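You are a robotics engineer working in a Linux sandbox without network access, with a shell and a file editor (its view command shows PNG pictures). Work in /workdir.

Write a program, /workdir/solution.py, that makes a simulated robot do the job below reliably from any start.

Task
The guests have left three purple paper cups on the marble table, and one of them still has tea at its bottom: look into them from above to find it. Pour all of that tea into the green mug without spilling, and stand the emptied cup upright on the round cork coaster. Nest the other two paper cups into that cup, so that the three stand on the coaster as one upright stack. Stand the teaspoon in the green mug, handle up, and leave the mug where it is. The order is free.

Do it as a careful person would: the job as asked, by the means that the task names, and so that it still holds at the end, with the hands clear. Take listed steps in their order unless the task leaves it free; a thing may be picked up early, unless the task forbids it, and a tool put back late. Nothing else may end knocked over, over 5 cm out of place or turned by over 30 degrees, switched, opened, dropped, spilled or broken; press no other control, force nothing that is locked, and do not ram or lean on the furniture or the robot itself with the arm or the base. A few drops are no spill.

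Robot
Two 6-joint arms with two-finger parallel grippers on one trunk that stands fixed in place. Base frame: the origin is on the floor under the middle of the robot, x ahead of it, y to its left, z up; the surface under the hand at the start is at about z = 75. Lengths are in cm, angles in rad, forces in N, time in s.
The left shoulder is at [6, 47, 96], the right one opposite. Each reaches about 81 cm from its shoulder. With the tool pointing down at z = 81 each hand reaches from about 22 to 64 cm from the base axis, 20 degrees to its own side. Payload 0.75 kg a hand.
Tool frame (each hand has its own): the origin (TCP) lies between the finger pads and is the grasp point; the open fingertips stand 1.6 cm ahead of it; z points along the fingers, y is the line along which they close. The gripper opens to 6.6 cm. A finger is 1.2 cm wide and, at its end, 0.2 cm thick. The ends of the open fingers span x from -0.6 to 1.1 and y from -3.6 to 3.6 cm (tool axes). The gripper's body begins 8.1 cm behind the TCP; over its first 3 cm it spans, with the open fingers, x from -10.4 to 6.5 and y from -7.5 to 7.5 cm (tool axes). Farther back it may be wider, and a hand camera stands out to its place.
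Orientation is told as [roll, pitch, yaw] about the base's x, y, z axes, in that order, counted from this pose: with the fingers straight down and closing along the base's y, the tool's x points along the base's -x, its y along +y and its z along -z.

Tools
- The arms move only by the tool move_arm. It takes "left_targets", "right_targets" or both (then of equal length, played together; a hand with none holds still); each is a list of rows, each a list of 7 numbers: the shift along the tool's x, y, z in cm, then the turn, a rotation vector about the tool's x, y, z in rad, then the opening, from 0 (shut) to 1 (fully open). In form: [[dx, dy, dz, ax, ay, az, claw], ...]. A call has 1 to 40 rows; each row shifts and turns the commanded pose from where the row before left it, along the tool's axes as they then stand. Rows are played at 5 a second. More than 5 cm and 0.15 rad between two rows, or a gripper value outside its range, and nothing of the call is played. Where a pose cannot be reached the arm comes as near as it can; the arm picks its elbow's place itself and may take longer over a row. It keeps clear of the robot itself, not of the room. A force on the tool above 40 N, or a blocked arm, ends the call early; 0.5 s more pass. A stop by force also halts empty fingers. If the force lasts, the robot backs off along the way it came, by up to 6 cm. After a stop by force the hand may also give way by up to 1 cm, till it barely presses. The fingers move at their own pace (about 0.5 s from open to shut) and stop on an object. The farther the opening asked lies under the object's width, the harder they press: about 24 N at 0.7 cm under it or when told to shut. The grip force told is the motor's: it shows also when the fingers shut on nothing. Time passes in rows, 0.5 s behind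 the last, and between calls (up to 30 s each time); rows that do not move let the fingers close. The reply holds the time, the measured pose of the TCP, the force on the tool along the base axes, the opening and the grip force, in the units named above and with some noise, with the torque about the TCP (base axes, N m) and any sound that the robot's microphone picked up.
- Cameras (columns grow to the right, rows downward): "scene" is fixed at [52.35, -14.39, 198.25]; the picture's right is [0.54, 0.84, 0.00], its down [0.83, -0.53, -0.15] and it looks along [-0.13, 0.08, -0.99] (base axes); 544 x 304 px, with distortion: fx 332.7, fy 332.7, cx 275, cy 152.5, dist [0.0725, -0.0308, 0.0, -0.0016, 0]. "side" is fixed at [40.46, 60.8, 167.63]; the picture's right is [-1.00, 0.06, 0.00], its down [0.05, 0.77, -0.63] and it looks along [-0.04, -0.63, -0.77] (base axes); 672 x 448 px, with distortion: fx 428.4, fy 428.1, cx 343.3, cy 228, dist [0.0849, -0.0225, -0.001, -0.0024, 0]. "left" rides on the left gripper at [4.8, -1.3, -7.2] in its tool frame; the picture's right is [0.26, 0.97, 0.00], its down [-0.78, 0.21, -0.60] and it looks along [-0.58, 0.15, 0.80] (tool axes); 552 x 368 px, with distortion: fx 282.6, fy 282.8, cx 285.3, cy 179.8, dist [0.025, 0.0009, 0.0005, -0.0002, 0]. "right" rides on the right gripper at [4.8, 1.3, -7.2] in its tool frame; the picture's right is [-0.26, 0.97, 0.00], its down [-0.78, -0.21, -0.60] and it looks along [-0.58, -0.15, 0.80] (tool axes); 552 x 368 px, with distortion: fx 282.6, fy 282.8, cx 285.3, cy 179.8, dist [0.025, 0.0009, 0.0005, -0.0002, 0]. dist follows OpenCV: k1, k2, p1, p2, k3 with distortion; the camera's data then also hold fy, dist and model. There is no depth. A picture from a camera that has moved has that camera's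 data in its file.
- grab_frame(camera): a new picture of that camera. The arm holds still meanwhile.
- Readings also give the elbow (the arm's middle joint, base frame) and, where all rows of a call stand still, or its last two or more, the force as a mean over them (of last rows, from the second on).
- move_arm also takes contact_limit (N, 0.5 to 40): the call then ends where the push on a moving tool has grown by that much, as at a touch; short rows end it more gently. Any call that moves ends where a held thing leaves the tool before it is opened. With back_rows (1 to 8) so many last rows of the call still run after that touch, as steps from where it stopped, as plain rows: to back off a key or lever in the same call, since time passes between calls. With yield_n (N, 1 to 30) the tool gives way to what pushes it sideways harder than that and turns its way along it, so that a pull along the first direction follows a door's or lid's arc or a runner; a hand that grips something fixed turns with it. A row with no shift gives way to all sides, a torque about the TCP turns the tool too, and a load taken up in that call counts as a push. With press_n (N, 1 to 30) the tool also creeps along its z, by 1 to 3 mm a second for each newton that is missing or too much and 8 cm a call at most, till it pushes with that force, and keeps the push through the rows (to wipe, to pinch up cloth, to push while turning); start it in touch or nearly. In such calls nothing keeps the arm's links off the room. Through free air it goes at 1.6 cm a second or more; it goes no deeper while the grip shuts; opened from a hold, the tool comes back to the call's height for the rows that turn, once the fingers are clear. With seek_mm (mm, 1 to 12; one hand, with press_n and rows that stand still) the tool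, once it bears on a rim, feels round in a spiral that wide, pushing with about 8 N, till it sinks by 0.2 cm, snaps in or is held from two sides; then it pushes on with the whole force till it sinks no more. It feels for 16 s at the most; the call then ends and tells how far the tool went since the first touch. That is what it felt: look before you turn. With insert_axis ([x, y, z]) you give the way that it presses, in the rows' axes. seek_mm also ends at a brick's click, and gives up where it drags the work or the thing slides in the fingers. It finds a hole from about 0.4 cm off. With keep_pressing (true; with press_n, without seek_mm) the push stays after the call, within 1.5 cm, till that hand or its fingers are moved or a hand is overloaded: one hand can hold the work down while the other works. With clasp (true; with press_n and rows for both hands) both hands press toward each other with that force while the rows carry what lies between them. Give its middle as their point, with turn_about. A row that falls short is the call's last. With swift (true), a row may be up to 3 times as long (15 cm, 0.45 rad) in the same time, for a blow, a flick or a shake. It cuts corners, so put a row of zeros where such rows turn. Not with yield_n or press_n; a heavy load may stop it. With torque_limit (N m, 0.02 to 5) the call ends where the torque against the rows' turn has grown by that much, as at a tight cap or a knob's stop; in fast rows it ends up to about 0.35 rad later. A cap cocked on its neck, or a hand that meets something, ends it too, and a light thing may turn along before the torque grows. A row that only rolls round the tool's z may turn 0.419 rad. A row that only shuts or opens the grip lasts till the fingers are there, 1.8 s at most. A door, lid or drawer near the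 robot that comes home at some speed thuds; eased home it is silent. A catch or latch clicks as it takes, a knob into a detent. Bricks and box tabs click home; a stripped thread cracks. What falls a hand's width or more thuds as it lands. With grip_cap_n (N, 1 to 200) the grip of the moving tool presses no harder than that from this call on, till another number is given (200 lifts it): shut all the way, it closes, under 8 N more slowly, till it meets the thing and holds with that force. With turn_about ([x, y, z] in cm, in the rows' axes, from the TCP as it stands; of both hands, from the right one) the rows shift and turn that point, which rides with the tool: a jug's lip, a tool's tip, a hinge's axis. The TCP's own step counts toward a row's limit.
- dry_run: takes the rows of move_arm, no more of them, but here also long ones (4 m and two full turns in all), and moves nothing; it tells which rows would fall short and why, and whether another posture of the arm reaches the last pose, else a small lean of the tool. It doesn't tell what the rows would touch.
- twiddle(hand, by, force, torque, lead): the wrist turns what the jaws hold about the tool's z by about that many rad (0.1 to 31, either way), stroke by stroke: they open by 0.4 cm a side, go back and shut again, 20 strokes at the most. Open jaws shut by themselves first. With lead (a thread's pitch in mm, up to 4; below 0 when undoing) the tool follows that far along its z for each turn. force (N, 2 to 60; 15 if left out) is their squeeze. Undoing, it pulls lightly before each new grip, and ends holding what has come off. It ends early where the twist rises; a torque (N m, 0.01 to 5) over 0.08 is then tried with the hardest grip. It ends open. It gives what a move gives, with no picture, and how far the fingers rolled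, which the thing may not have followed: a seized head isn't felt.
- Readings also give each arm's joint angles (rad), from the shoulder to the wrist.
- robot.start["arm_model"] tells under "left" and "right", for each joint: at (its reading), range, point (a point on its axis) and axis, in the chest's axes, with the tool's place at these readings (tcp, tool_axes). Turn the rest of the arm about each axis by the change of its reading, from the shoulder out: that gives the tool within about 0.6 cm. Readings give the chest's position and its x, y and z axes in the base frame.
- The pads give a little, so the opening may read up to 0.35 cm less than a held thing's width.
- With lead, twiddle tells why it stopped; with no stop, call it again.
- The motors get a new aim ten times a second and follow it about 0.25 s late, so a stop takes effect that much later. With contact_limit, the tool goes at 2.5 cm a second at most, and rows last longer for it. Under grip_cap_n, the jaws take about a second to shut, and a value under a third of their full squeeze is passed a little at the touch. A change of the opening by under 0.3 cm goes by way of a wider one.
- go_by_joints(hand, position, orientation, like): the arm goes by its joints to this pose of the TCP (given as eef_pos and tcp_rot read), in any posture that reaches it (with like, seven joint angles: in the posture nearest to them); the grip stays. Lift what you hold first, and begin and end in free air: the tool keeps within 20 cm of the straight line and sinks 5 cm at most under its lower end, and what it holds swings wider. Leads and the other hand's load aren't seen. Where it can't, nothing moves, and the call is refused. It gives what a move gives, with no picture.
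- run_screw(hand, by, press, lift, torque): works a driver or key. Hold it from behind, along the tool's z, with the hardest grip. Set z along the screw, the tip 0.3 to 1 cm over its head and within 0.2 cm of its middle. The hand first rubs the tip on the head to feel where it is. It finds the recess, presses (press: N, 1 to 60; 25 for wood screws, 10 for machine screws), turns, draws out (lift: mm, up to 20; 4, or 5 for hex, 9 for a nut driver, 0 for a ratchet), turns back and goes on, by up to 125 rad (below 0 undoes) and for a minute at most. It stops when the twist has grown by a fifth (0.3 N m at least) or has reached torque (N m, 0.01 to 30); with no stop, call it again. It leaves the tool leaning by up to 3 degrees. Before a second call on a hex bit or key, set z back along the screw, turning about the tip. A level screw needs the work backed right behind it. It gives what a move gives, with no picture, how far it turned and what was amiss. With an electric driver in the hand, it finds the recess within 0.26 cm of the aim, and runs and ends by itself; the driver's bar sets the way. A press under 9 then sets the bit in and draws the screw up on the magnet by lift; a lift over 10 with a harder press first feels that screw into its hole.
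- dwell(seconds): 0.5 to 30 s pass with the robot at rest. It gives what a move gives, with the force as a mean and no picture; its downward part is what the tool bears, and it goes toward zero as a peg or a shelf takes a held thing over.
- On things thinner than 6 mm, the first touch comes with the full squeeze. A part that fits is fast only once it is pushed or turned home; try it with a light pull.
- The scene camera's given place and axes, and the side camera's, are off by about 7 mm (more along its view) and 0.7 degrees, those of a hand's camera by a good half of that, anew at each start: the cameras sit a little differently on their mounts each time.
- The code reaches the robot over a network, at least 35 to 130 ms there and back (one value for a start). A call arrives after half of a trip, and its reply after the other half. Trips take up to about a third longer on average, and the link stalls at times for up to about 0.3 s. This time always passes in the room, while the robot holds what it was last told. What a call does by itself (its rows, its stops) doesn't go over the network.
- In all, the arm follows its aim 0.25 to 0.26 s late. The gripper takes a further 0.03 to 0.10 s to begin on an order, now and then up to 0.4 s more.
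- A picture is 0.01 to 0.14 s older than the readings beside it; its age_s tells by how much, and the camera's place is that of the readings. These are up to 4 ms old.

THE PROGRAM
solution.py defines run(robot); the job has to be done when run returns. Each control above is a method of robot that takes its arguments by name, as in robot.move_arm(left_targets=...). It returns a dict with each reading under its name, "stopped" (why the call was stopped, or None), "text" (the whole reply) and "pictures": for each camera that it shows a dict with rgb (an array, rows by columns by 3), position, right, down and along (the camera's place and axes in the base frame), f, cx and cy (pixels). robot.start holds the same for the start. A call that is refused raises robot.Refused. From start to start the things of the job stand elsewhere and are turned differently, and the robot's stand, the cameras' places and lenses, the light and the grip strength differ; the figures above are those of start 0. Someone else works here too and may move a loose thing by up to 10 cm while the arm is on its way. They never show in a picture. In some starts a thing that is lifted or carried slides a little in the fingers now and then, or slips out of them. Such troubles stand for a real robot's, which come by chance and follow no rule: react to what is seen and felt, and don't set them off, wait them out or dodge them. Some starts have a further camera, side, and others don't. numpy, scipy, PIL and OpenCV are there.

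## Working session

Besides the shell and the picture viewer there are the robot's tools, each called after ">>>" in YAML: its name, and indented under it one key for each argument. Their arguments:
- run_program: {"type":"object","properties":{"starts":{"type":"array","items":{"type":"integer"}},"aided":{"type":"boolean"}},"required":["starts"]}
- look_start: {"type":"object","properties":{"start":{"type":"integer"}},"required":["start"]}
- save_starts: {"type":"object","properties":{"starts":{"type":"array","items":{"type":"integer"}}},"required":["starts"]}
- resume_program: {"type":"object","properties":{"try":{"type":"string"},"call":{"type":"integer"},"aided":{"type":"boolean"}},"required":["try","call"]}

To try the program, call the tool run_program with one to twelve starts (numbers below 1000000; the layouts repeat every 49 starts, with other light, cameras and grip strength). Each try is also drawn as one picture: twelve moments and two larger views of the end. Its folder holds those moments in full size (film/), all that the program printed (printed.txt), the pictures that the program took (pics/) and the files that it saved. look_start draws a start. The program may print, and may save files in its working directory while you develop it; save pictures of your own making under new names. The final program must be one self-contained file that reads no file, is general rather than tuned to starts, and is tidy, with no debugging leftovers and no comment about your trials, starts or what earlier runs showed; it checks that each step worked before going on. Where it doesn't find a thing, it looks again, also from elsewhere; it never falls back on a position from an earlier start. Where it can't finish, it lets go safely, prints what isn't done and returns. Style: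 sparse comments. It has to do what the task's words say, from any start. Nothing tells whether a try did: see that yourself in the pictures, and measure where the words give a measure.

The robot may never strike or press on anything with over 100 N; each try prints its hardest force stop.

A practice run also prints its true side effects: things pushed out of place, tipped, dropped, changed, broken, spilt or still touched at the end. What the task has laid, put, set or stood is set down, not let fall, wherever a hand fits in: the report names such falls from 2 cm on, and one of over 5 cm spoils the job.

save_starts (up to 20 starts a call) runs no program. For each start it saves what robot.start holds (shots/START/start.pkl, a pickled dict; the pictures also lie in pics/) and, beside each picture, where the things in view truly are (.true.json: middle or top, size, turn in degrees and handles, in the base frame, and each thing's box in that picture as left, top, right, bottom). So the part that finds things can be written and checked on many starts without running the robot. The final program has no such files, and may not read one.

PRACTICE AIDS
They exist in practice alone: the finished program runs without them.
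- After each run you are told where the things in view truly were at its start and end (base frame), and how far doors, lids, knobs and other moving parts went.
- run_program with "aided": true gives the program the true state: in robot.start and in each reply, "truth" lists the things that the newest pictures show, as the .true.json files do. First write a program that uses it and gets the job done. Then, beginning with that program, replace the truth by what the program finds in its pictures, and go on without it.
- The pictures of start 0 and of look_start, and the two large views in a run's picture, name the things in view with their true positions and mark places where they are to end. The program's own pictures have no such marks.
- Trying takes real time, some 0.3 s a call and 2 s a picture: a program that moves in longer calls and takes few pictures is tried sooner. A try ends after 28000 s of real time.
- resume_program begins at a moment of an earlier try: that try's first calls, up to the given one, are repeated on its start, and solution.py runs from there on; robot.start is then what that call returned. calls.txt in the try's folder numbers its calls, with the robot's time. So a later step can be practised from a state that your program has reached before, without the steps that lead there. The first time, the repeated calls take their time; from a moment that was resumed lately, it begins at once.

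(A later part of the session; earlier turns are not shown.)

```bash
cd /workdir && cat src/3_spoon.py src/4_survey.py src/5_motion.py
```

```text
# ---------------------------------------------------------------- seeing the spoon

Spoon = namedtuple("Spoon", "pose score")
Outline = namedtuple("Outline", "points normals heights")
Levels = namedtuple("Levels", "darkest lightest glint light")
SPOON_BOWL_AT, SPOON_END = 4.75, 7.0


def bowl_outline():
    """One side of the lying spoon's bowl, as complex numbers; x runs from the handle to the bowl."""
    rim = np.exp(1j * np.linspace(0.3, 2.6, 12))
    normals = rim.real / 2.25 + 1j * rim.imag / 1.42
    return Outline(SPOON_BOWL_AT + 2.25 * rim.real + 1.42j * rim.imag, normals / np.abs(normals), np.full(12, 1.05))


def handle_outline(along):
    return Outline(along + 1j * np.interp(along, [-6, 2], [0.4, 0.18]), 1j, np.interp(along, [-5, 2], [0.25, 1.2]))


BOWL, HANDLE, PAST_HANDLE = bowl_outline(), handle_outline(np.linspace(-6.8, 1.8, 12)), handle_outline(np.linspace(-9, -7.6, 4))
HANDLE_END = Outline(-6.9 + 1j * np.linspace(0, 0.2, 3), -1, np.full(3, 0.25))
SPOON_POINTS = np.vstack([vector(part.points.real, side * part.points.imag, part.heights)[::3]
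                          for part in (BOWL, HANDLE) for side in (1, -1)])


def disc(size):
    return cv2.getStructuringElement(cv2.MORPH_ELLIPSE, (size, size))


def lattice(reach_x, reach_y, step):
    return (span(reach_x, step)[:, None] + 1j * span(reach_y, step)).reshape(-1, 1)


def mean_of_seen(values, least):
    return np.nansum(values, -1) / np.maximum(np.isfinite(values).sum(-1), least)


class SpoonFinder:
    """Looks on the table for a dark, glinting bowl and a handle that stand out from calm marble on both sides."""

    CELL, HEIGHT = 0.1, TABLE + 1.0

    def __init__(self, view, near=None, reach=25.0):
        low, high = WORK_AREA if near is None else (near[:2] - reach, near[:2] + reach)
        self.low, self.eye = complex(*low), view.eye
        ys, xs = (np.arange(low[i], high[i], self.CELL) for i in (Y, X))
        cells = vector(xs[None], ys[:, None], self.HEIGHT)
        self.places = xs[None] + 1j * ys[:, None]
        self.shown = np.pad((view.shows(cells) & (unit(view.eye - cells)[..., Z] > 0.25))[1:-1, 1:-1], 1)
        light = np.log(sample(view.channel("light", 0.5), view.project(cells)) + 15)
        self.darkest = cv2.erode(light, disc(5))
        self.glints = cv2.dilate(cv2.morphologyEx(light, cv2.MORPH_TOPHAT, disc(15)), disc(9))
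        self.layers = np.where(self.shown, [self.darkest, cv2.dilate(light, disc(5)), self.glints, light], np.nan)

    def levels(self, part, outwards, places, headings):
        """The levels along an outline, each shaped (pose, side, point)."""
        eye = complex(*self.eye[:2])
        parallax = (self.eye[Z] - self.HEIGHT) / (self.eye[Z] - TABLE - part.heights)
        points = part.points + outwards * part.normals
        points = places[:, None, None] + headings[:, None, None] * np.array([points, points.conj()])
        spots = (eye + (points - eye) * parallax - self.low) / self.CELL
        rows, columns = (np.clip(np.rint(index).astype(int), 0, count - 1)
                         for index, count in zip((spots.imag, spots.real), self.shown.shape))
        return Levels(*self.layers[:, rows, columns])

    def prominence(self, part, *poses):
        """How far the levels inside an outline stand out from the range beside it, from 0 to 1."""
        inside, beside = (self.levels(part, outwards, *poses) for outwards in (-0.25, 0.65))
        low, high = beside.darkest.min(1, keepdims=True), beside.lightest.max(1, keepdims=True)
        contrast = np.maximum(low - inside.darkest, 0) + np.maximum(inside.lightest - high, 0)
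        return contrast / (contrast + high - low + 0.08)

    def handle_scores(self, *poses):
        handle, past = (self.prominence(part, *poses).max(1) for part in (HANDLE, PAST_HANDLE))
        stretches = mean_of_seen(handle.reshape(-1, 3, 4), 2)
        return np.sqrt(stretches).mean(1) ** 2 * (1 - 0.6 * mean_of_seen(past, 2))

    def spoon_scores(self, *poses):
        core, beside = (self.levels(BOWL, outwards, *poses) for outwards in (-0.8, 0.65))
        dark, glint = (np.nan_to_num(np.clip(level / 0.25, 0, 1)).mean((1, 2))
                       for level in (beside.darkest - core.darkest, core.glint))
        outline = mean_of_seen(self.prominence(BOWL, *poses).min(1), 12)
        return np.sqrt(outline * dark * glint * self.handle_scores(*poses))

    def edge_scores(self, *poses):
        """How much more the light changes across the outline than just outside it."""
        light = [np.concatenate([self.levels(part, outwards, *poses).light for part in (BOWL, HANDLE, HANDLE_END)], -1)
                 for outwards in (-0.13, 0.13, 0.39)]
        across, outside = np.minimum(np.abs(np.diff(light, axis=0)), 0.4)
        return np.nansum(across - outside, (1, 2))

    @staticmethod
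    def best(scores_of, pose, offsets, turns):
        """The best spoon among a pose's offsets and turns, which are complex numbers in its own axes."""
        heading = complex(*pose[:2, X])
        places, headings = np.broadcast_arrays(complex(*pose[:2, 3]) + heading * offsets, heading * turns)
        scores = scores_of(places.ravel(), headings.ravel())
        place, heading = places.flat[np.argmax(scores)], headings.flat[np.argmax(scores)]
        return Spoon(shift(place.real, place.imag, TABLE) @ turn(Z, np.angle(heading)), scores.max())

    def likely_bowls(self, count):
        dark = cv2.morphologyEx(self.darkest, cv2.MORPH_BLACKHAT, np.ones((45, 45), np.uint8))
        blob = np.prod([cv2.GaussianBlur(self.shown * np.minimum(level, 0.5), (0, 0), 8) for level in (dark, self.glints)], 0)
        peaks = blob == cv2.dilate(blob, disc(9))
        return self.places[peaks][np.argsort(-blob[peaks])[:count]]

    def spoons(self):
        """Likely spoons, each at a place of its own, best first."""
        found, turns = [], np.exp(1j * around(120))
        for bowl in self.likely_bowls(30):
            pose = shift(bowl.real, bowl.imag, TABLE)
            pose = self.best(self.spoon_scores, pose, lattice(0.8, 0.8, 0.4) - turns * SPOON_BOWL_AT, turns).pose
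            found.append(self.best(self.spoon_scores, pose, lattice(0.5, 0.5, 0.1), np.exp(1j * span(0.06, 0.015))))
        found.sort(key=lambda spoon: -spoon.score)
        return [spoon for i, spoon in enumerate(found)
                if all(length(origin(spoon.pose) - origin(better.pose)) > 5 for better in found[:i])]

    def fitted(self, pose, lengthwise):
        return self.best(self.edge_scores, pose, lattice(lengthwise, 1.0, 0.1), np.exp(1j * span(0.1, 0.015)))


# ---------------------------------------------------------------- calibration

Sighting = namedtuple("Sighting", "joints mark seen whitening")


class Survey:
    """Joint offsets, camera mounts and ring positions that together explain all sightings best."""

    def __init__(self, start):
        self.values, self.expected, self.doubt = np.zeros(0), np.zeros(0), np.zeros(0)
        self.covariance = np.zeros((0, 0))
        self.mounts, self.mount_error, self.joint_error, self.sightings = {}, {}, {}, {}
        for hand in SIDE:
            self.joint_error[hand] = self.add_unknowns(
                np.zeros(10), np.radians([1.6, 0.8, 0.9, 3.0, 2.2, 1.8, 0.4, 0.4, 0.5, 0.5]))
        for camera, picture in start["pictures"].items():
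            self.mounts[camera] = camera_pose(picture)
            doubt = [0.6, 0.6, 1.0] + [0.01] * 3
            if camera in SIDE:
                self.mounts[camera] = inverse(read_pose(start, camera)) @ self.mounts[camera]
                doubt = [0.27] * 3 + [0.005] * 3
            self.mount_error[camera] = self.add_unknowns(np.zeros(6), doubt)
            self.sightings[camera] = []

    def add_unknowns(self, expected, doubt):
        old = len(self.values)
        self.values, self.expected = np.r_[self.values, expected], np.r_[self.expected, expected]
        self.doubt = np.r_[self.doubt, doubt]
        covariance = np.diag(self.doubt ** 2)
        covariance[:old, :old] = self.covariance
        self.covariance = covariance
        return np.arange(old, len(self.values))

    def add_mark(self, point, doubt, height_doubt):
        return self.add_unknowns(point, [doubt, doubt, height_doubt])

    def joint_offsets(self, hand, q, values=None):
        """True joint angles less the read ones: a zero error and a sag under gravity."""
        error = (self.values if values is None else values)[..., self.joint_error[hand]]
        fore = q[..., 1] + q[..., 2]
        levers = vector(0, np.sin(q[..., 1]), np.sin(fore + q[..., 4] * np.cos(q[..., 3])) / 2,
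                        np.sin(fore) * np.sin(q[..., 3]) * np.sin(q[..., 4]),
                        np.sin(fore) * np.cos(q[..., 3]) * np.cos(q[..., 4]) + np.cos(fore) * np.sin(q[..., 4]), 0)
        return error[..., :6] + levers * error[..., [6, 6, 7, 8, 9, 9]]

    def joints_of(self, view):
        if view.camera not in SIDE:
            return np.zeros(6)
        return joints_for(view.camera, view.told_pose @ inverse(self.mounts[view.camera]))

    def camera_at(self, camera, q, values):
        pose = self.mounts[camera] @ nudge(values[..., self.mount_error[camera]])
        return tool_pose(camera, q + self.joint_offsets(camera, q, values)) @ pose if camera in SIDE else pose

    def correct(self, view):
        view.pose = self.camera_at(view.camera, self.joints_of(view), self.values)

    def predict(self, camera, q, marks):
        """Ring centres and the upright direction in the camera's axes, with their derivatives."""
        used = np.unique(np.r_[self.mount_error[camera], self.joint_error.get(camera, marks[0]), marks.ravel()])
        values = (self.values + 1e-5 * np.vstack([0 * self.values, np.eye(len(self.values))[used]]))
        poses = self.camera_at(camera, q, values[:, None])
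        centres = np.einsum("...i,...ij->...j", values[:, marks] - origin(poses), poses[..., :3, :3])
        seen = np.concatenate(np.broadcast_arrays(centres, poses[..., Z, :3]), -1)
        jacobian = np.zeros(seen.shape[1:] + self.values.shape)
        jacobian[..., used] = np.moveaxis(seen[1:] - seen[0], 0, -1) / 1e-5
        return seen[0], jacobian

    def forecast(self, view, mark):
        seen, jacobian = self.predict(view.camera, self.joints_of(view)[None], mark[None])
        return seen[0, :3], jacobian[0, :3] @ self.covariance @ jacobian[0, :3].T

    @staticmethod
    def measurement(view, kind, fit):
        ring = inverse(view.pose) @ fit.pose @ shift(0, 0, RINGS[kind].height)
        centre, distance = origin(ring), length(origin(ring))
        spread = np.zeros((6, 6))
        spread[:3, :3], spread[3:, 3], spread[3:, 4] = ring[:3, :3], -ring[:3, Y], ring[:3, X]
        across = 0.06 + 0.001 * distance if view.camera in SIDE else 0.1
        covariance = spread @ fit.covariance @ spread.T
        covariance += np.diag([across ** 2] * 3 + [0.02 ** 2 if view.camera in SIDE else 1] * 3)
        covariance[:3, :3] += np.outer(centre, centre) * (0.003 + 2.5e-4 * distance) ** 2
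        return np.r_[centre, ring[:3, Z]], covariance

    def surprise(self, view, kind, fit, mark):
        """How many standard deviations a fit lies from its mark."""
        (expected, doubt), (seen, noise) = self.forecast(view, mark), self.measurement(view, kind, fit)
        miss = seen[:3] - expected
        return np.sqrt(miss @ np.linalg.solve(doubt + noise[:3, :3], miss))

    def add_sighting(self, view, kind, fit, mark):
        seen, covariance = self.measurement(view, kind, fit)
        whitening = np.linalg.inv(np.linalg.cholesky(covariance))
        self.sightings[view.camera].append(Sighting(self.joints_of(view), mark, seen, whitening))
        self.adjust(trusted=view.camera)
        self.adjust()
        self.correct(view)

    def forget(self, camera):
        self.sightings[camera] = []
        self.adjust()

    def adjust(self, trusted=None):
        """One robust Gauss-Newton step; the newest sighting of the trusted camera gets full weight."""
        information = np.diag(self.doubt ** -2.0)
        pull = information @ (self.expected - self.values)
        for camera, sightings in self.sightings.items():
            if not sightings:
                continue
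            q, marks, seen, whitening = map(np.array, zip(*sightings))
            predicted, jacobian = self.predict(camera, q, marks)
            miss = (whitening @ (seen - predicted)[..., None])[..., 0]
            weight = 1 / np.sqrt(1 + (miss ** 2).sum(1) / 16)
            if camera == trusted:
                weight[-1] = 1
            rows = (weight[:, None, None] * whitening @ jacobian).reshape(-1, len(self.values))
            information += rows.T @ rows
            pull += rows.T @ (weight[:, None] * miss).ravel()
        self.covariance = np.linalg.inv(information)
        self.values = self.values + self.covariance @ pull


def read_pose(reply, hand):
    roll, pitch, yaw = reply[hand + "_tcp_rot"]
    return at(np.array(reply[hand + "_eef_pos"])) @ turn(Z, yaw) @ turn(Y, pitch) @ turn(X, roll) @ turn(Y, np.pi)


# ---------------------------------------------------------------- motion

Obstacle = namedtuple("Obstacle", "xy radius top")
HAND_BALLS = np.array([[x, y, -11.2, 3.3] for x in (-1.8, 3.3) for y in (-4.8, 0, 4.8)]
                      + [[-7.3, 0, -11.4, 3.6], [4.8, 0, -7.7, 2.6], [0, 0, -16, 3.8], [0, 0, -20, 4.0]])
FINGER_BALLS = np.array([[0.2, 0.1, 0.9, 0.8], [0, 0.6, -1.2, 1.3], [0, 1.2, -3.5, 2.0], [0, 1.6, -6, 2.8]])
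FINGER_SHAPES = (np.vstack([grid([-0.9, 1.0], [-0.25, 0.5], [1.8]), grid([-1.9, 2.0], [-0.2, 2.3], [-3.5])]),
                 np.vstack([grid([-2.4, 1.9], [-0.2, 2.7], [-3.3]), grid([-2.4, 2.8], [-0.1, 2.6], [-4.6, -6.8])]))
JOINT_FRICTION = np.radians([0.08, 0.65, 0.28, 0.1, 0.15, 0.2])


def strain(q):
    """How awkward postures are: near a limit, singular or stretched; infinite where they cannot be taken."""
    room = np.minimum(q - JOINT_MIN, JOINT_MAX - q)
    cost = (np.maximum(1 - room / [0.3, 0.3, 0.5, 0.4, 0.4, 0.25], 0) ** 2).sum(-1)
    cost = cost + 4 * np.maximum(1.1 - q[..., 2], 0) ** 2
    camera_to_forearm = 11.5 * np.sin(q[..., 4]) - 9 * np.cos(q[..., 4]) * np.cos(q[..., 5])
    return np.where((room > 0).all(-1) & ((q[..., 4] < 1.6) | (camera_to_forearm > 8.6)), cost, np.inf)


def path_strain(q):
    smooth = np.abs(np.diff(q, axis=-2)).max((-1, -2), initial=0) < 0.9
    return np.where(smooth, strain(q).max(-1), np.inf)


def arm_balls(hand, q, opening):
    """Centres and radii of balls that cover an arm; the first eight are the fingers."""
    upper, fore, tool = links(hand, q)
    finger = FINGER_BALLS + [0, opening / 2, 0, 0]
    parts = ((tool, np.vstack([finger, finger * [1, -1, 1, 1], HAND_BALLS])),
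             (fore, grid([0], [0], [0, 6, 12, 18, 24], [4.0])), (upper, grid([0], [0], [-8, 0, 10, 20, 30], [5.0])))
    return (np.concatenate([apply(pose, balls[:, :3]) for pose, balls in parts], -2),
            np.concatenate([balls[:, 3] for _, balls in parts]))


def gap(points, obstacles):
    """Distance of points from the robot's platform and from upright cylinders."""
    def to_corner(sideways, upwards):
        return np.where(np.minimum(sideways, upwards) > 0, np.hypot(sideways, upwards), np.maximum(sideways, upwards))

    distance = to_corner(points[..., X] - PLATFORM_FRONT, points[..., Z] - PLATFORM_TOP)
    for xy, radius, top in obstacles:
        sideways = np.hypot(points[..., X] - xy[X], points[..., Y] - xy[Y]) - radius
        distance = np.minimum(distance, to_corner(sideways, points[..., Z] - top))
    return distance


def polyline(corners, steps):
    """Points along (..., corner, axis), `steps` for each leg."""
    share = np.arange(steps)[:, None] / steps
    legs = corners[..., :-1, None, :] + share * np.diff(corners, axis=-2)[..., None, :]
    return np.concatenate([legs.reshape(corners.shape[:-2] + (-1, corners.shape[-1])), corners[..., -1:, :]], -2)


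class Arm:
    """Moves one arm along paths of true joint angles, making up for its sag and friction."""

    def __init__(self, robot, readings, survey, hand):
        self.robot, self.readings, self.survey, self.hand = robot, readings, survey, hand
        self.commanded = read_pose(readings, hand)
        self.asked_opening = self.opening
        self.load = None
        self.aim, self.droop, self.heading = self.read_joints, np.zeros(6), np.zeros(6)

    @property
    def read_joints(self):
        return joints_for(self.hand, read_pose(self.readings, self.hand))

    @property
    def joints(self):
        q = self.read_joints
        return q + self.survey.joint_offsets(self.hand, q)

    @property
    def pose(self):
        return tool_pose(self.hand, self.joints)

    @property
    def aimed_pose(self):
        return tool_pose(self.hand, self.aim + self.survey.joint_offsets(self.hand, self.aim))

    @property
    def opening(self):
        return self.readings[self.hand + "_opening"]

    @property
    def grip_force(self):
        return self.readings[self.hand + "_gripper_force"]

    @property
    def upward_push(self):
        return self.readings[self.hand + "_ft_force"][Z]

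    def play(self, poses, openings):
        steps = inverse(np.concatenate([self.commanded[None], poses[:-1]])) @ poses
        claws = np.clip(np.broadcast_to(openings, len(poses)) / FULL_OPENING, 0, 1)
        rows = {self.hand + "_targets": np.c_[origin(steps), rotation_vector(steps), claws].tolist()}
        try:
            self.readings.update(self.robot.move_arm(**rows))
        except self.robot.Refused as refusal:
            raise Setback(f"a move was refused: {refusal}")
        self.commanded, self.asked_opening = poses[-1], claws[-1] * FULL_OPENING
        reached = read_pose(self.readings, self.hand)
        miss = inverse(self.commanded) @ reached
        short = "out of reach" in self.readings["text"] or length(origin(miss)) > 6 or length(rotation_vector(miss)) > 0.2
        if self.readings["stopped"] or short:
            self.commanded, self.aim, self.droop = reached, self.read_joints, self.droop / 2
            raise Setback(f"the {self.hand} arm stopped early: {self.readings['stopped'] or 'it fell short'}")

    def follow(self, path, speed=18.0, spin=0.6, opening=None):
        """Go along a path from the last aim on, easing in and out; speeds are in cm/s and rad/s."""
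        if path is None:
            raise Setback(f"the {self.hand} arm finds no clear way")
        path = np.vstack([self.aim, path - self.survey.joint_offsets(self.hand, path)])
        poses = tool_pose(self.hand, path)
        steps = inverse(poses[:-1]) @ poses[1:]
        seconds = np.max([length(origin(steps)) / speed, length(rotation_vector(steps)) / spin,
                          np.abs(np.diff(path, axis=0)).max(1) / np.clip(path[1:, 2] - 0.5, 0.2, 0.9)], 0)
        clock = np.r_[0, np.cumsum(5 * seconds + 1e-6)]
        calls = int(np.ceil(clock[-1] / 36))
        rows = int(np.ceil(clock[-1] / calls)) + 2
        pace = np.minimum(np.minimum(np.arange(rows), np.arange(rows)[::-1]) + 1, 3)
        for call in range(calls):
            times = (call + np.cumsum(pace) / pace.sum()) * clock[-1] / calls
            commands = []
            for q in np.array([np.interp(times, clock, joint) for joint in path.T]).T:
                self.heading = np.clip(self.heading + (q - self.aim) / 0.002, -1, 1)
                self.aim = q
                commands.append(q - self.droop + JOINT_FRICTION * self.heading)
            self.play(tool_pose(self.hand, np.array(commands)), self.asked_opening if opening is None else opening)

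    def settle(self, goal, within=0.2, point=(0, 0, 0), corrections=6):
        """Correct the aim till a point that rides with the tool is where the goal has it, or the tool is borne up."""
        probes = np.array([point, (0, 0, 0)], float)
        for _ in range(corrections):
            misses = apply(self.pose, probes) - apply(goal, probes)
            if length(misses).max() < within or (self.upward_push > 13 and misses[0, Z] > 0):
                return
            self.droop = np.clip(self.droop + self.read_joints - self.aim, -0.06, 0.06)
            self.aim = self.read_joints
            self.follow(joints_for(self.hand, goal)[None], speed=4)

    def move_straight(self, goal, speed=6.0, spin=0.4, opening=None):
        path = joints_for(self.hand, glide(self.aimed_pose, goal))
        if np.abs(np.diff(path, axis=0)).max() > 0.9 or (path < JOINT_MIN - 0.15).any() or (path > JOINT_MAX + 0.12).any():
            raise Setback(f"the {self.hand} arm cannot go straight to its goal")
        self.follow(path[1:], speed, spin, opening)

    def rise(self, height):
        """Go straight up, if the arm can."""
        goal = raised(self.pose, height)
        with suppress(Setback):
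            self.move_straight(goal, 3)
            self.settle(goal, 1.2)

    def feel_down(self, height):
        """Sink till the tool is borne up at about this height, then stop pressing, or the fingers would wedge."""
        while self.pose[Z, 3] > height - 0.8:
            z, push = self.pose[Z, 3], self.upward_push
            self.move_straight(raised(self.aimed_pose, -0.2), 2)
            held_up = z - self.pose[Z, 3] < 0.1 and self.upward_push > push + 2
            if self.upward_push > (20 if z > height + 0.8 else 9 if held_up else 13):
                break
        for pose in raised(self.commanded, np.arange(0.15, 1.3, 0.12)):
            self.play(pose[None], self.asked_opening)
            if self.upward_push < 4:
                break
        self.aim = self.read_joints

    def move_fingers(self, *openings):
        self.play(np.tile(self.commanded, (len(openings), 1, 1)), openings)

    def open(self, opening):
        self.move_fingers(*np.linspace(self.opening, opening, 8)[1:], opening, opening)

    def shut(self):
        """The last step is a long one, since a small step onto a thing leaves the grip weak."""
        self.move_fingers(*np.linspace(self.opening, 1.4, 5)[1:], 1.4, 0.0, 0.0, 0.0)
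        if self.grip_force < 10:
            raise Setback(f"the {self.hand} hand's grip is too weak")


class Planner:
    """Finds paths on which one arm and its load keep clear of the obstacles and of the other arm."""

    def __init__(self, hand, load, opening, other, obstacles):
        self.hand, self.load, self.opening, self.obstacles = hand, load, opening, obstacles
        centres, radii = arm_balls(other.hand, other.joints, other.opening)
        self.other_centres, self.other_radii = centres[::2], radii[::2] + 3
        self.random = np.random.default_rng(0)

    def clearance(self, q):
        """The least gap in each posture."""
        centres, radii = arm_balls(self.hand, q, self.opening)
        least = (np.minimum(gap(centres, self.obstacles), centres[..., Z] - TABLE + 1.5) - radii)[..., :-5].min(-1)
        to_other = length(centres[..., ::2, None, :] - self.other_centres) - self.other_radii - radii[::2, None]
        to_own_base = length(centres[..., :18, :2] - shoulder(self.hand)[:2]) - radii[:18] - 9
        least = np.min([least, to_other.min((-1, -2)), to_own_base.min(-1)], 0)
        if self.load is not None:
            points = apply(tool_pose(self.hand, q), self.load)
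            least = np.minimum(least, np.minimum(gap(points, self.obstacles), points[..., Z] - TABLE + 1.5).min(-1))
        return least

    def cost(self, q, need=0.8):
        """Cost of paths shaped (path, step, joint); infinite where one is blocked or out of reach."""
        cost = path_strain(q)
        good = np.isfinite(cost)
        if good.any():
            room = self.clearance(q[good]).min(-1)
            cost[good] += np.where(room > need, np.maximum(1 - room / 4, 0) ** 2 * 2, np.inf)
        return cost

    def detours(self, start, goal, count, spread, lift):
        """Paths of three legs that stray more and more from the straight one."""
        offsets = (self.random.normal(size=(count, 2, len(start))) * spread + lift) * np.linspace(0, 1.5, count)[:, None, None]
        shares = np.sort(np.clip(self.random.uniform(-0.3, 1.3, (count, 2, 1)), 0, 1), axis=1)
        corners = np.zeros((count, 4, 1)) + [start, start, start, goal]
        corners[:, 1:3] += shares * (goal - start) + offsets
        return polyline(corners, 18)

    def first_clear(self, paths, effort):
        """The path of least effort that keeps its distance, except close to its ends; None if there is none."""
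        ends = np.minimum(self.clearance(paths[0, [0, -1]]), 3.5) - 0.4
        steps = length(np.diff(origin(tool_pose(self.hand, paths)), axis=1)) + 5 * length(np.diff(paths, axis=1))
        gone = np.c_[np.zeros(len(paths)), np.cumsum(steps, 1)]
        need = np.minimum(np.minimum(ends[0] + 0.15 * gone, ends[1] + 0.15 * (gone[:, -1:] - gone)), 2.6)
        order = cheapest(effort)
        for batch in np.array_split(order, len(order) // 20 + 1):
            clear = batch[(self.clearance(paths[batch]) > need[batch]).all(1)] if len(batch) else batch
            if len(clear):
                return paths[clear[0], 1:]
        return None

    def free_path(self, start, goal):
        """A path between postures."""
        paths = self.detours(start, goal, 400, [0.3, 0.3, 0.3, 0.4, 0.3, 0.3], [0, -0.4, -0.1, 0, 0, 0])
        inside = np.isfinite(strain(paths)) | (np.abs(paths - start).max(-1) < 0.3)
        effort = length(np.diff(paths, axis=1) * [2, 2, 2, 1, 1, 0.5]).sum(1)
        if self.load is not None:
            effort += length(np.diff(origin(tool_pose(self.hand, paths)), axis=1)).sum(1) / 4
        return self.first_clear(paths, np.where(inside.all(1), effort, np.inf))

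    def steady_path(self, start, goal):
        """A path between tool poses on which the load tilts no more than at the path's ends."""
        wrist = shift(0, 0, -WRIST_TO_TCP)
        start, goal = start @ wrist, goal @ wrist
        change = at(-origin(goal)) @ goal @ inverse(start) @ at(origin(start))
        yaw = heading_of(change)
        tilt = np.r_[0, 0, 0, rotation_vector(turn(Z, -yaw) @ change)]
        states = self.detours(np.r_[origin(start), 0, 0], np.r_[origin(goal), 1, 1], 900, [8, 8, 7, 0.3, 0.4], [0, 0, 7, 0, 0])
        yaws = np.where(np.arange(900) % 3, yaw, yaw - np.sign(yaw) * 2 * np.pi)[:, None] * states[..., 3]
        poses = (at(states[..., :3]) @ turn(Z, yaws) @ nudge(tilt * np.clip(states[..., 4:], 0, 1))
                 @ at(-origin(start)) @ start @ inverse(wrist))
        paths = joints_for(self.hand, poses)
        travel = length(np.diff(origin(poses), axis=1)) + 5 * np.abs(np.diff(yaws))
        sideways = length(np.diff(origin(poses)[..., :2], axis=1))
        height = np.maximum(poses[:, 1:, Z, 3] - poses[:, :1, Z, 3], 0) + 10 * length(tilt) * states[:, 1:, 4]
        eased = np.where(np.abs(paths - paths[:, :1]) < 0.05, np.clip(paths, JOINT_MIN + 0.01, JOINT_MAX - 0.01), paths)
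        return self.first_clear(paths, (travel + 0.04 * sideways * height).sum(1) / 20 + path_strain(eased))
```

```bash
cd /workdir && cat src/6_scene.py src/7_cups.py
```

```text
# ---------------------------------------------------------------- looking round

SWEEP = grid([35, 55], [-48, -24, 0, 24, 48], [TABLE])
MOVED_BY_OTHERS = 11.0


def overhang(points, corners):
    """How far points lie outside the area between the corners, seen from above."""
    edges = ConvexHull(corners[:, :2]).equations
    return (points[..., :2] @ edges[:, :2].T + edges[:, 2]).max(-1)


class Thing:
    """A round thing that stands upright; a stack of cups is known by its top one. None means not known."""

    def __init__(self, survey, kind):
        self.survey, self.kind = survey, kind
        self.has_tea, self.has_spoon = None, False
        self.count, self.stacked = 1, 0.0
        self.wet_side = np.zeros(3)  # in the base's axes; in a cup's own while it is held
        self.stands_at(np.r_[WORK_AREA.mean(0), TABLE])

    def stands_at(self, foot, doubt=8.0, height_doubt=0.04):
        self.mark = self.survey.add_mark(foot + RINGS[self.kind].height * UP, doubt, height_doubt)

    @property
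    def ring(self):
        return self.survey.values[self.mark]

    @property
    def foot(self):
        return self.ring - RINGS[self.kind].height * UP

    @property
    def body(self):
        radius = RINGS[self.kind].radius + 0.4
        return np.vstack([self.ring + circle(radius, 0.2), self.foot + circle(3.1 if self.kind == "cup" else radius, 0)])

    @property
    def points(self):
        """Points on a cup's wall, in its own axes."""
        return np.vstack([circle(cup_radius(z) + 0.2 * (z == CUP_HEIGHT), z - self.stacked * (z < CUP_HEIGHT), 10)
                          for z in np.linspace(0, CUP_HEIGHT, 7)])

    @property
    def obstacles(self):
        xy, top = self.ring[:2], self.ring[Z] + 0.2
        spoon = [] if self.has_spoon is False else [Obstacle(xy, 5.5, top + 5)]
        return {"cup": [Obstacle(xy, 4.7, top)], "coaster": [],
                "mug": [Obstacle(xy, MUG_RADIUS, top), Obstacle(xy, MUG_HANDLE_REACH, top - 1.0), *spoon]}[self.kind]


class Scene:
    """The robot, and what it knows of the things on the table."""

    def __init__(self, robot):
        self.robot, self.readings = robot, dict(robot.start)
        self.survey = Survey(robot.start)
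        self.arms = [Arm(robot, self.readings, self.survey, hand) for hand in SIDE]
        self.fixed_cameras = [camera for camera in robot.start["pictures"] if camera not in SIDE]
        self.usual = {camera: View(camera, picture).usual_levels() for camera, picture in robot.start["pictures"].items()}
        self.mug, self.coaster = Thing(self.survey, "mug"), Thing(self.survey, "coaster")
        self.things, self.lost = [], [Thing(self.survey, "cup") for _ in range(3)] + [self.mug, self.coaster]
        self.places_on_table, self.doubtful_places = [], []
        self.postures_seen_from = {hand: [] for hand in SIDE}

    @property
    def cups(self):
        return [thing for thing in self.things if thing.kind == "cup"]

    def other(self, arm):
        return self.arms[1 - self.arms.index(arm)]

    def arms_by_distance(self, point):
        return sorted(self.arms, key=lambda arm: length(point - shoulder(arm.hand)))

    def planner(self, arm, opening, load=None, ignoring=()):
        obstacles = [obstacle for thing in self.things if thing not in ignoring for obstacle in thing.obstacles]
        return Planner(arm.hand, load, opening, self.other(arm), obstacles)

    def travel(self, arm, joints, opening, speed=18.0):
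        planner = self.planner(arm, max(opening, arm.opening), arm.load)
        arm.follow(planner.free_path(arm.joints, joints), speed, speed / 30, opening)

    @property
    def known_table(self):
        """Points where things have stood; the table is taken to reach no farther than between them."""
        return self.survey.values[np.array(self.places_on_table)]

    def free_places(self, table, room, ignoring=None):
        places = grid(*(np.arange(*limits, 2.0) for limits in WORK_AREA.T), [TABLE])
        obstacles = [Obstacle(thing.foot, MUG_HANDLE_REACH if thing.kind == "mug" else 5.5, np.inf)
                     for thing in self.things if thing is not ignoring]
        return places[(overhang(places, table) < 0) & (gap(places, obstacles) > room)]

    def aim_camera(self, arm, eyes, target):
        """Postures that show a target above the fingers from these places, and their costs."""
        along = unit(target - eyes)
        poses = at(eyes) @ turn(Z, np.arctan2(along[:, Y], along[:, X])) @ turn(Y, np.arccos(along[:, Z]))
        poses = poses[:, None] @ turn(Z, around(18)) @ turn(X, -0.24) @ inverse(self.survey.mounts[arm.hand])
        postures = joints_for(arm.hand, poses.reshape(-1, 4, 4))
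        return postures, self.planner(arm, FULL_OPENING).cost(postures[:, None], need=3.0)

    def park(self, arm, watching=None):
        """Draw a hand, if it is empty, back beside its shoulder, with its camera on a point."""
        target = np.r_[WORK_AREA.mean(0), TABLE] if watching is None else watching
        postures, cost = self.aim_camera(arm, shoulder(arm.hand) + grid([20, 24], [-6 * SIDE[arm.hand]], [24]), target)
        posture = postures[np.argmin(cost + 0.3 * length(postures - [0, -0.4, 1.6, 0, 1.5, 0]))]
        if arm.load is None and length(posture - arm.joints) > 0.15:
            self.travel(arm, posture, FULL_OPENING)

    def look(self, camera):
        view = View(camera, self.robot.grab_frame(camera=camera)["pictures"][camera], self.usual[camera])
        self.survey.correct(view)
        for arm in self.arms:
            if arm.hand == camera:
                for shape, side in product(FINGER_SHAPES, (1, -1)):
                    view.block(apply(arm.pose, (shape + [0, arm.opening / 2, 0]) * [1, side, 1]))
            else:
                view.block_balls(*arm_balls(arm.hand, arm.joints, arm.opening))
        return view

    def look_at(self, arm, target, distances, tilts):
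        """A hand camera's view of a point from a posture unlike the earlier ones; None if there is none."""
        distance, tilt, heading = grid(distances, tilts, around(12)).T
        eyes = target + distance[:, None] * vector(np.sin(tilt) * np.cos(heading), np.sin(tilt) * np.sin(heading),
                                                   np.cos(tilt))
        postures, cost = self.aim_camera(arm, eyes, target)
        if arm.load is not None or not np.isfinite(cost).any():
            return None
        earlier = self.postures_seen_from[arm.hand]
        cost += 0.25 * length(postures - arm.joints)
        if earlier:
            novelty = length((postures[:, None] - np.array(earlier)) * [1, 1, 1, 1, 1.5, 0.5]).min(1)
            cost -= 1.2 * np.minimum(novelty, 1.3)
        earlier.append(postures[np.argmin(cost)])
        self.travel(arm, earlier[-1], FULL_OPENING)
        return self.look(arm.hand)

    def unhidden(self, view, thing):
        """The view with all blocked that may hide the thing's ring."""
        reach = length((thing.ring - view.eye)[:2])
        return view.without([apply(arm.pose, arm.load) for arm in self.arms if arm.load is not None]
                            + [other.body for other in self.things if other.ring[Z] > thing.ring[Z] + 0.5
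                               and length((other.ring - view.eye)[:2]) < reach + 4])

    def move(self, thing, place):
        """Note that a thing stands near a new place, on the table or, if it is a cup, perhaps on the coaster."""
        on_coaster = thing.kind == "cup" and self.coaster in self.things and length((place - self.coaster.foot)[:2]) < 8
        thing.stands_at(np.r_[place[:2], TABLE + thing.stacked + COASTER_HEIGHT * on_coaster], 8.0, 0.04 + 0.4 * on_coaster)

    def sight(self, view, thing, leeway=0.0):
        """Whether the view shows the thing, which may have moved by the leeway; None if its place is hidden."""
        ring = RINGS[thing.kind]
        clear = self.unhidden(view, thing)
        missed = False if clear.shows(thing.ring + circle(ring.radius + ring.bead, 0, 24)).mean() > 0.5 else None
        doubt = np.sqrt(np.linalg.eigvalsh(self.survey.forecast(view, thing.mark)[1])[-1])
        rise = min(2 * doubt, 4.0) if view.camera in SIDE else 0.0
        others = [other.foot for other in self.things if other is not thing and "coaster" not in (other.kind, thing.kind)]
        fits = find_ring(clear, thing.kind, thing.foot, min(1 + 4 * doubt, 9) + leeway, rise, others)
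        if not fits:
            return missed
        moved = self.survey.surprise(view, thing.kind, fits[0], thing.mark) > 5
        faint = fits[0].support < 1.02 - 0.25 * fits[0].seen
        if (moved and not leeway) or (faint and (moved or doubt > 1.2)):
            return missed
        if moved:
            self.move(thing, origin(fits[0].pose))
        self.survey.add_sighting(view, thing.kind, fits[0], thing.mark)
        return True

    def track(self, thing, views):
        """Sight a thing about where it was or, if no view shows it there, farther off."""
        good_views, missed = [], None
        for view in views:
            seen = self.sight(view, thing, 0.5)
            if seen:
                return True
            if view.camera in self.fixed_cameras or length(thing.ring - view.eye) < 60:
                good_views.append(view)
                missed = missed if seen is None else False
        return any(self.sight(view, thing, MOVED_BY_OTHERS) for view in good_views) or missed

    def sight_all(self, view):
        things = sorted(self.things, key=lambda thing: length(view.project(thing.ring) - view.centre))
        return [self.sight(view, thing) for thing in things]

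    def discover(self, view):
        """Find the lost things that the view shows plainly; gives the places where one shows faintly."""
        self.sight_all(view)
        hints = []
        for kind in RINGS:
            lost = [thing for thing in self.lost if thing.kind == kind]
            taken = [thing.foot for thing in self.things if (thing.kind == "coaster") == (kind == "coaster")]
            if kind == "cup" and view.camera in self.fixed_cameras:
                taken += self.doubtful_places
            fits = find_ring(view, kind, np.r_[WORK_AREA.mean(0), TABLE], 80, 0, taken, len(lost)) if lost else []
            for fit in fits:
                if fit.support < 0.85 or fit.seen < 0.6:
                    hints.append(np.r_[origin(fit.pose)[:2], TABLE + RINGS[kind].height / 3])
                    continue
                thing = lost.pop(np.argmin([length(thing.foot - origin(fit.pose)) for thing in lost]))
                self.lost.remove(thing)
                self.things.append(thing)
                self.move(thing, origin(fit.pose))
                self.places_on_table.append(thing.mark)
                self.survey.add_sighting(copy(view), kind, fit, thing.mark)
        return hints

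    def search_at(self, target):
        arm = self.arms_by_distance(target)[0]
        view = self.look_at(arm, target, [40, 45], [0.2, 0.4, 0.6]) if self.lost else None
        if view is None:
            return []
        self.park(arm)
        return self.discover(view)

    def find_lost(self):
        hints = [hint for camera in self.fixed_cameras for hint in self.discover(self.look(camera))]
        for target in hints + list(SWEEP):
            for hint in self.search_at(target):
                self.search_at(hint)
        if self.lost:
            raise Setback("not found standing: " + ", ".join(thing.kind for thing in self.lost))

    def calibrate(self, arm):
        """Look at the things within reach from unlike postures; most must show where they are expected."""
        near = sorted(self.things, key=lambda thing: length(thing.ring - shoulder(arm.hand)))
        near = near[:max(2, sum(length(thing.ring - shoulder(arm.hand)) < 62 for thing in near))]
        seen = []
        for i in range(5):
            target = (near[i % len(near)].ring + near[(i + 1) % len(near)].ring) / 2
            view = self.look_at(arm, target, [28, 36, 44], [0.3, 0.6, 0.9])
            if view:
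                seen += self.sight_all(view)
        if seen.count(True) < 6 + seen.count(False):
            self.survey.forget(arm.hand)
            raise Setback(f"the {arm.hand} hand's camera does not agree with the others")

    def refresh(self):
        """Follow the things that have been moved; gives those that are not found where they should show."""
        look = cache(self.look)
        return [thing for thing in sorted(self.things, key=lambda thing: thing is self.coaster)
                if not self.covered(thing) and self.track(thing, map(look, [*self.fixed_cameras, *SIDE])) is False]

    def covered(self, thing):
        return thing is self.coaster and any(length((cup.foot - thing.foot)[:2]) < 5 for cup in self.cups)

    def lose(self, thing):
        self.things.remove(thing)
        self.lost.append(thing)

    def look_again(self):
        for thing in self.refresh():
            self.lose(thing)

    def confirm(self, thing, arm):
        """Find a thing anew while an arm keeps still; tells how far it lies from where it was believed to be."""
        before, helper = thing.foot, self.other(arm)
        seen = self.track(thing, map(self.look, [arm.hand, *self.fixed_cameras, helper.hand]))
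        for _ in range(2):
            if seen is False:
                view = self.look_at(helper, thing.ring, [28, 38, 48, 58], [0.4, 0.7, 1.0])
                seen = bool(view and self.track(thing, [view]))
                self.park(helper, thing.ring)
        if seen is False:
            raise Setback(f"the {thing.kind} is no longer where it was")
        return length(thing.foot - before)

    def inspect(self, thing):
        """Look into a vessel from above, to place it exactly and to see if it holds tea; gives the view."""
        for arm in 2 * self.arms_by_distance(thing.ring):
            view = self.look_at(arm, thing.ring, [18, 22, 26], [0.05, 0.15, 0.25])
            if not view:
                continue
            seen = self.track(thing, [view])
            if seen:
                self.sight_all(view)
            self.park(arm)
            has_tea = shows_tea(view, thing.kind, thing.foot) if seen else None
            if has_tea is not None:
                thing.has_tea = has_tea
                return view
            self.confirm(thing, arm)
        raise Setback(f"no view into the {thing.kind}")


# ---------------------------------------------------------------- handling cups

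Goal = namedtuple("Goal", "thing routes penalty")
CUP_OPENING, PINCHED_PAPER, CARRY_HEIGHT = 4.0, 0.03, 2.8
CUP_LEANS, FAR_LEANS = (0.0, 0.2, 0.4, 0.55), (0.7, 0.85)
# Tilt of the cup in degrees, how far its lip then is short of the mug's middle and above the mug's rim,
# and how fast it tilts to get there.
POUR = np.array([[50, 1.8, 5.1, 0.2], [58, 1.2, 4.0, 0.1], [66, 1.0, 3.1, 0.05], [73, 1.0, 2.6, 0.04],
                 [80, 0.9, 2.2, 0.04], [88, 0.7, 2.2, 0.05], [101, 0.5, 2.3, 0.1]])


def pouring_into(mug):
    """Cup poses about the mug, shaped (route, step), for all headings and for several places on the cup's rim."""
    heading, lip = grid(around(24), span(1.0, 0.45)).T
    tilt, back, height, _ = POUR.T
    poses = shift(-back, 0, MUG_HEIGHT + height) @ turn(Y, np.radians(tilt)) @ shift(-RINGS["cup"].radius, 0, -CUP_HEIGHT)
    return Goal(mug, turn(Z, heading)[:, None] @ poses @ turn(Z, lip)[:, None], 0.8 * lip ** 2)


def lowering_onto(thing, *heights):
    return Goal(thing, turn(Z, around(24))[:, None] @ shift(0, 0, heights), 0.0)


def standing_on(thing, height):
    """The middle step is where the hand rises to after letting go."""
    return lowering_onto(thing, height + CARRY_HEIGHT, height + 5.5, height)


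def spread_over(goal, places, arm):
    """The goal with its routes at all these places; those to which an arm has to stretch cost more."""
    stretch = np.maximum(length((places - shoulder(arm.hand))[:, :2]) - 55, 0)
    routes = at(places - goal.thing.foot)[:, None, None] @ goal.routes
    return Goal(goal.thing, routes.reshape(-1, *goal.routes.shape[1:]), np.repeat(stretch / 3, len(goal.routes)))


class CupHandler:
    """Pinches cups by their wall, one at a time, carries them and sets them down."""

    def __init__(self, scene):
        self.scene = scene
        self.cup = self.arm = self.grip = None
        self.way_back = []

    @property
    def pose(self):
        return self.arm.pose @ self.grip

    def route_costs(self, arm, cup, grip, goal):
        """The first posture and the cost of each of a goal's routes."""
        postures = joints_for(arm.hand, at(goal.thing.foot) @ goal.routes @ inverse(grip))
        ignoring = [cup] + [goal.thing] * (goal.thing.kind == "cup")
        cost = self.scene.planner(arm, 0.0, apply(grip, cup.points), ignoring).cost(postures)
        return postures[:, 0], cost + goal.penalty + 1.5 * np.abs(np.diff(postures[..., 3], axis=1)).max(1)

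    def plan_carry(self, arm, cup, grip, start, goal):
        """One of the goal's routes and a path to its beginning, or None."""
        postures, cost = self.route_costs(arm, cup, grip, goal)
        planner = self.scene.planner(arm, 0.0, apply(grip, cup.points), [cup])
        for route in goal.routes[cheapest(cost + 0.3 * length(postures - joints_for(arm.hand, start)), 3)]:
            path = planner.steady_path(start, at(goal.thing.foot) @ route[0] @ inverse(grip))
            if path is not None:
                return route, path
        return None

    def plan_grasp(self, cup, goal):
        """The arm, grip and tool pose that suit both the cup's place and its goal, or None."""
        grasps, costs = [], []
        pouring = goal.thing is self.scene.mug
        for arm, lean in product(self.scene.arms, CUP_LEANS if pouring or cup.stacked else CUP_LEANS + FAR_LEANS):
            grip = cup_grip(arm.hand, lean, cup.stacked + (1.3 if cup.has_tea and lean in CUP_LEANS else 0.5))
            poses = at(cup.foot) @ turn(Z, around(24)) @ inverse(grip)
            postures = joints_for(arm.hand, np.stack([raised(poses, 4.5), poses], 1))
            cost = self.scene.planner(arm, CUP_OPENING, ignoring=[cup]).cost(postures)
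            cost += 2.5 * lean ** 2 + 1.5 * (lean in FAR_LEANS)
            if np.isfinite(cost).any():
                next_postures, next_cost = self.route_costs(arm, cup, grip, goal)
                costs += list(cost + (next_cost + 0.3 * length(postures[:, 1:] - next_postures)).min(1))
                grasps += [(arm, grip, pose) for pose in poses]
        for arm, grip, pose in (grasps[i] for i in cheapest(np.array(costs), 8)):
            if self.plan_carry(arm, cup, grip, raised(pose, CARRY_HEIGHT), goal):
                return arm, grip, pose
        return None

    def see_cup(self):
        """The cup's pose in the fingers; as it was, if they feel the cup though the picture does not show it."""
        lowest = find_held_cup(self.scene.look(self.arm.hand), self.arm.pose, self.grip @ shift(0, 0, -self.cup.stacked))
        if lowest is None and self.arm.opening < PINCHED_PAPER:
            raise Setback("the cup is not in the fingers")
        return self.grip if lowest is None else lowest @ shift(0, 0, self.cup.stacked)

    def check_grip(self):
        grip = self.see_cup()
        if apart(grip, self.grip, self.cup.points) < 0.9:
            grip = midway(grip, self.grip)
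        self.grip, self.arm.load = grip, apply(grip, self.cup.points)

    def pick(self, cup, goal):
        """Pinch a cup and lift it; False if no arm can take it from there to its goal."""
        scene = self.scene
        for _ in range(5):
            plan = self.plan_grasp(cup, goal)
            if plan is None:
                return False
            arm, grip, pose = plan
            from_cup, hover = at(-cup.foot) @ pose, cup.ring[Z] + 3.8 - pose[Z, 3]
            scene.park(scene.other(arm), goal.thing.ring)
            scene.travel(arm, joints_for(arm.hand, raised(pose, hover)), CUP_OPENING)
            arm.settle(raised(pose, hover), 0.4)
            if scene.confirm(cup, arm) > 1.0:
                continue
            pose = at(cup.foot) @ from_cup
            arm.move_straight(pose, 4)
            arm.settle(pose)
            if scene.confirm(cup, arm) < 0.5:
                break
            arm.move_straight(raised(pose, hover), 4)
        else:
            raise Setback("the cup does not stay where it is seen")
        arm.shut()
        scene.things.remove(cup)
        self.cup, self.arm, self.grip, arm.load = cup, arm, grip, apply(grip, cup.points)
        cup.wet_side = self.pose[:3, :3].T @ cup.wet_side
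        arm.move_straight(raised(pose, CARRY_HEIGHT), 3)
        arm.settle(raised(pose, CARRY_HEIGHT), 0.6)
        self.check_grip()
        if self.pose[Z, 3] < cup.foot[Z] + 0.8:
            self.set_down(at(cup.foot) @ turn(Z, heading_of(self.pose)))
            raise Setback("the cup slides out of the fingers")
        return True

    def bring(self, goal):
        """Carry the cup to the beginning of one of a goal's routes and give that route; None if out of reach."""
        for _ in range(5):
            self.scene.refresh()
            plan = self.plan_carry(self.arm, self.cup, self.grip, self.arm.pose, goal)
            if plan is None:
                return None
            route, path = plan
            self.way_back = []
            self.arm.follow(path, 10.0, 0.3 if self.cup.has_tea else 0.45)
            self.check_grip()
            if goal.thing is self.cup or self.scene.confirm(goal.thing, self.arm) < 0.7:
                return route
        raise Setback(f"the {goal.thing.kind} does not stay where it is seen")

    def aside(self, cup, arm):
        """The goal of standing a cup on a free place of the table, where an arm reaches it with ease."""
        return spread_over(standing_on(cup, cup.stacked), self.scene.free_places(self.scene.known_table, 4.0, cup), arm)

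    def fetch(self, cup, goal):
        """Bring a cup to a goal, passing it from arm to arm by way of the table if need be."""
        taker = self.scene.arms_by_distance(goal.thing.foot)[0]
        for _ in range(3):
            if self.cup or self.pick(cup, goal):
                route = self.bring(goal)
                if route is not None:
                    return route
            elif not self.pick(cup, self.aside(cup, taker)):
                raise Setback("a cup is out of reach")
            self.put_aside(taker)
        raise Setback(f"no arm can take the cup to the {goal.thing.kind}")

    def move_to(self, pose, speed=4.0, spin=0.4, within=0.2, corrections=6):
        pose = pose @ inverse(self.grip)
        self.way_back.insert(0, self.arm.joints)
        self.arm.move_straight(pose, speed, spin)
        self.arm.settle(pose, within, origin(self.grip), corrections)

    def back_off(self):
        way, self.way_back = self.way_back, []
        if way:
            self.arm.follow(np.array(way), 6.0, 0.3)

    def release(self, whereabouts):
        """Let go and rise; the cup joins the scene's known things or its lost ones."""
        rim = self.pose[Z, 3] + CUP_HEIGHT
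        self.cup.wet_side = self.pose[:3, :3] @ self.cup.wet_side
        whereabouts.append(self.cup)
        self.cup, self.arm.load, self.way_back = None, None, []
        self.arm.open(3.2)
        self.arm.rise(rim + 4.5 - self.arm.pose[Z, 3])

    def set_down(self, pose):
        cup = self.cup
        self.move_to(raised(pose, 1.0), within=0.3)
        self.check_grip()
        self.move_to(raised(pose, -0.1), 1.5, within=0.35, corrections=1)
        cup.stands_at(origin(pose), 0.5, 0.1)
        self.release(self.scene.things)
        self.scene.confirm(cup, self.arm)
        self.scene.park(self.arm)

    def put_aside(self, taker):
        route = self.bring(self.aside(self.cup, taker))
        if route is None:
            raise Setback("no free place for the cup is within reach")
        self.set_down(at(self.cup.foot) @ route[-1])

    def recover(self):
        """Go back the way the cup came; it is lost if it does not show in the fingers at any of three heights."""
        self.back_off()
        for height in (max(TABLE + self.cup.stacked + CARRY_HEIGHT - self.pose[Z, 3], 0.5), 2.5, 2.5):
            self.arm.rise(height)
            with suppress(Setback):
                return self.check_grip()
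        self.release(self.scene.lost)
```

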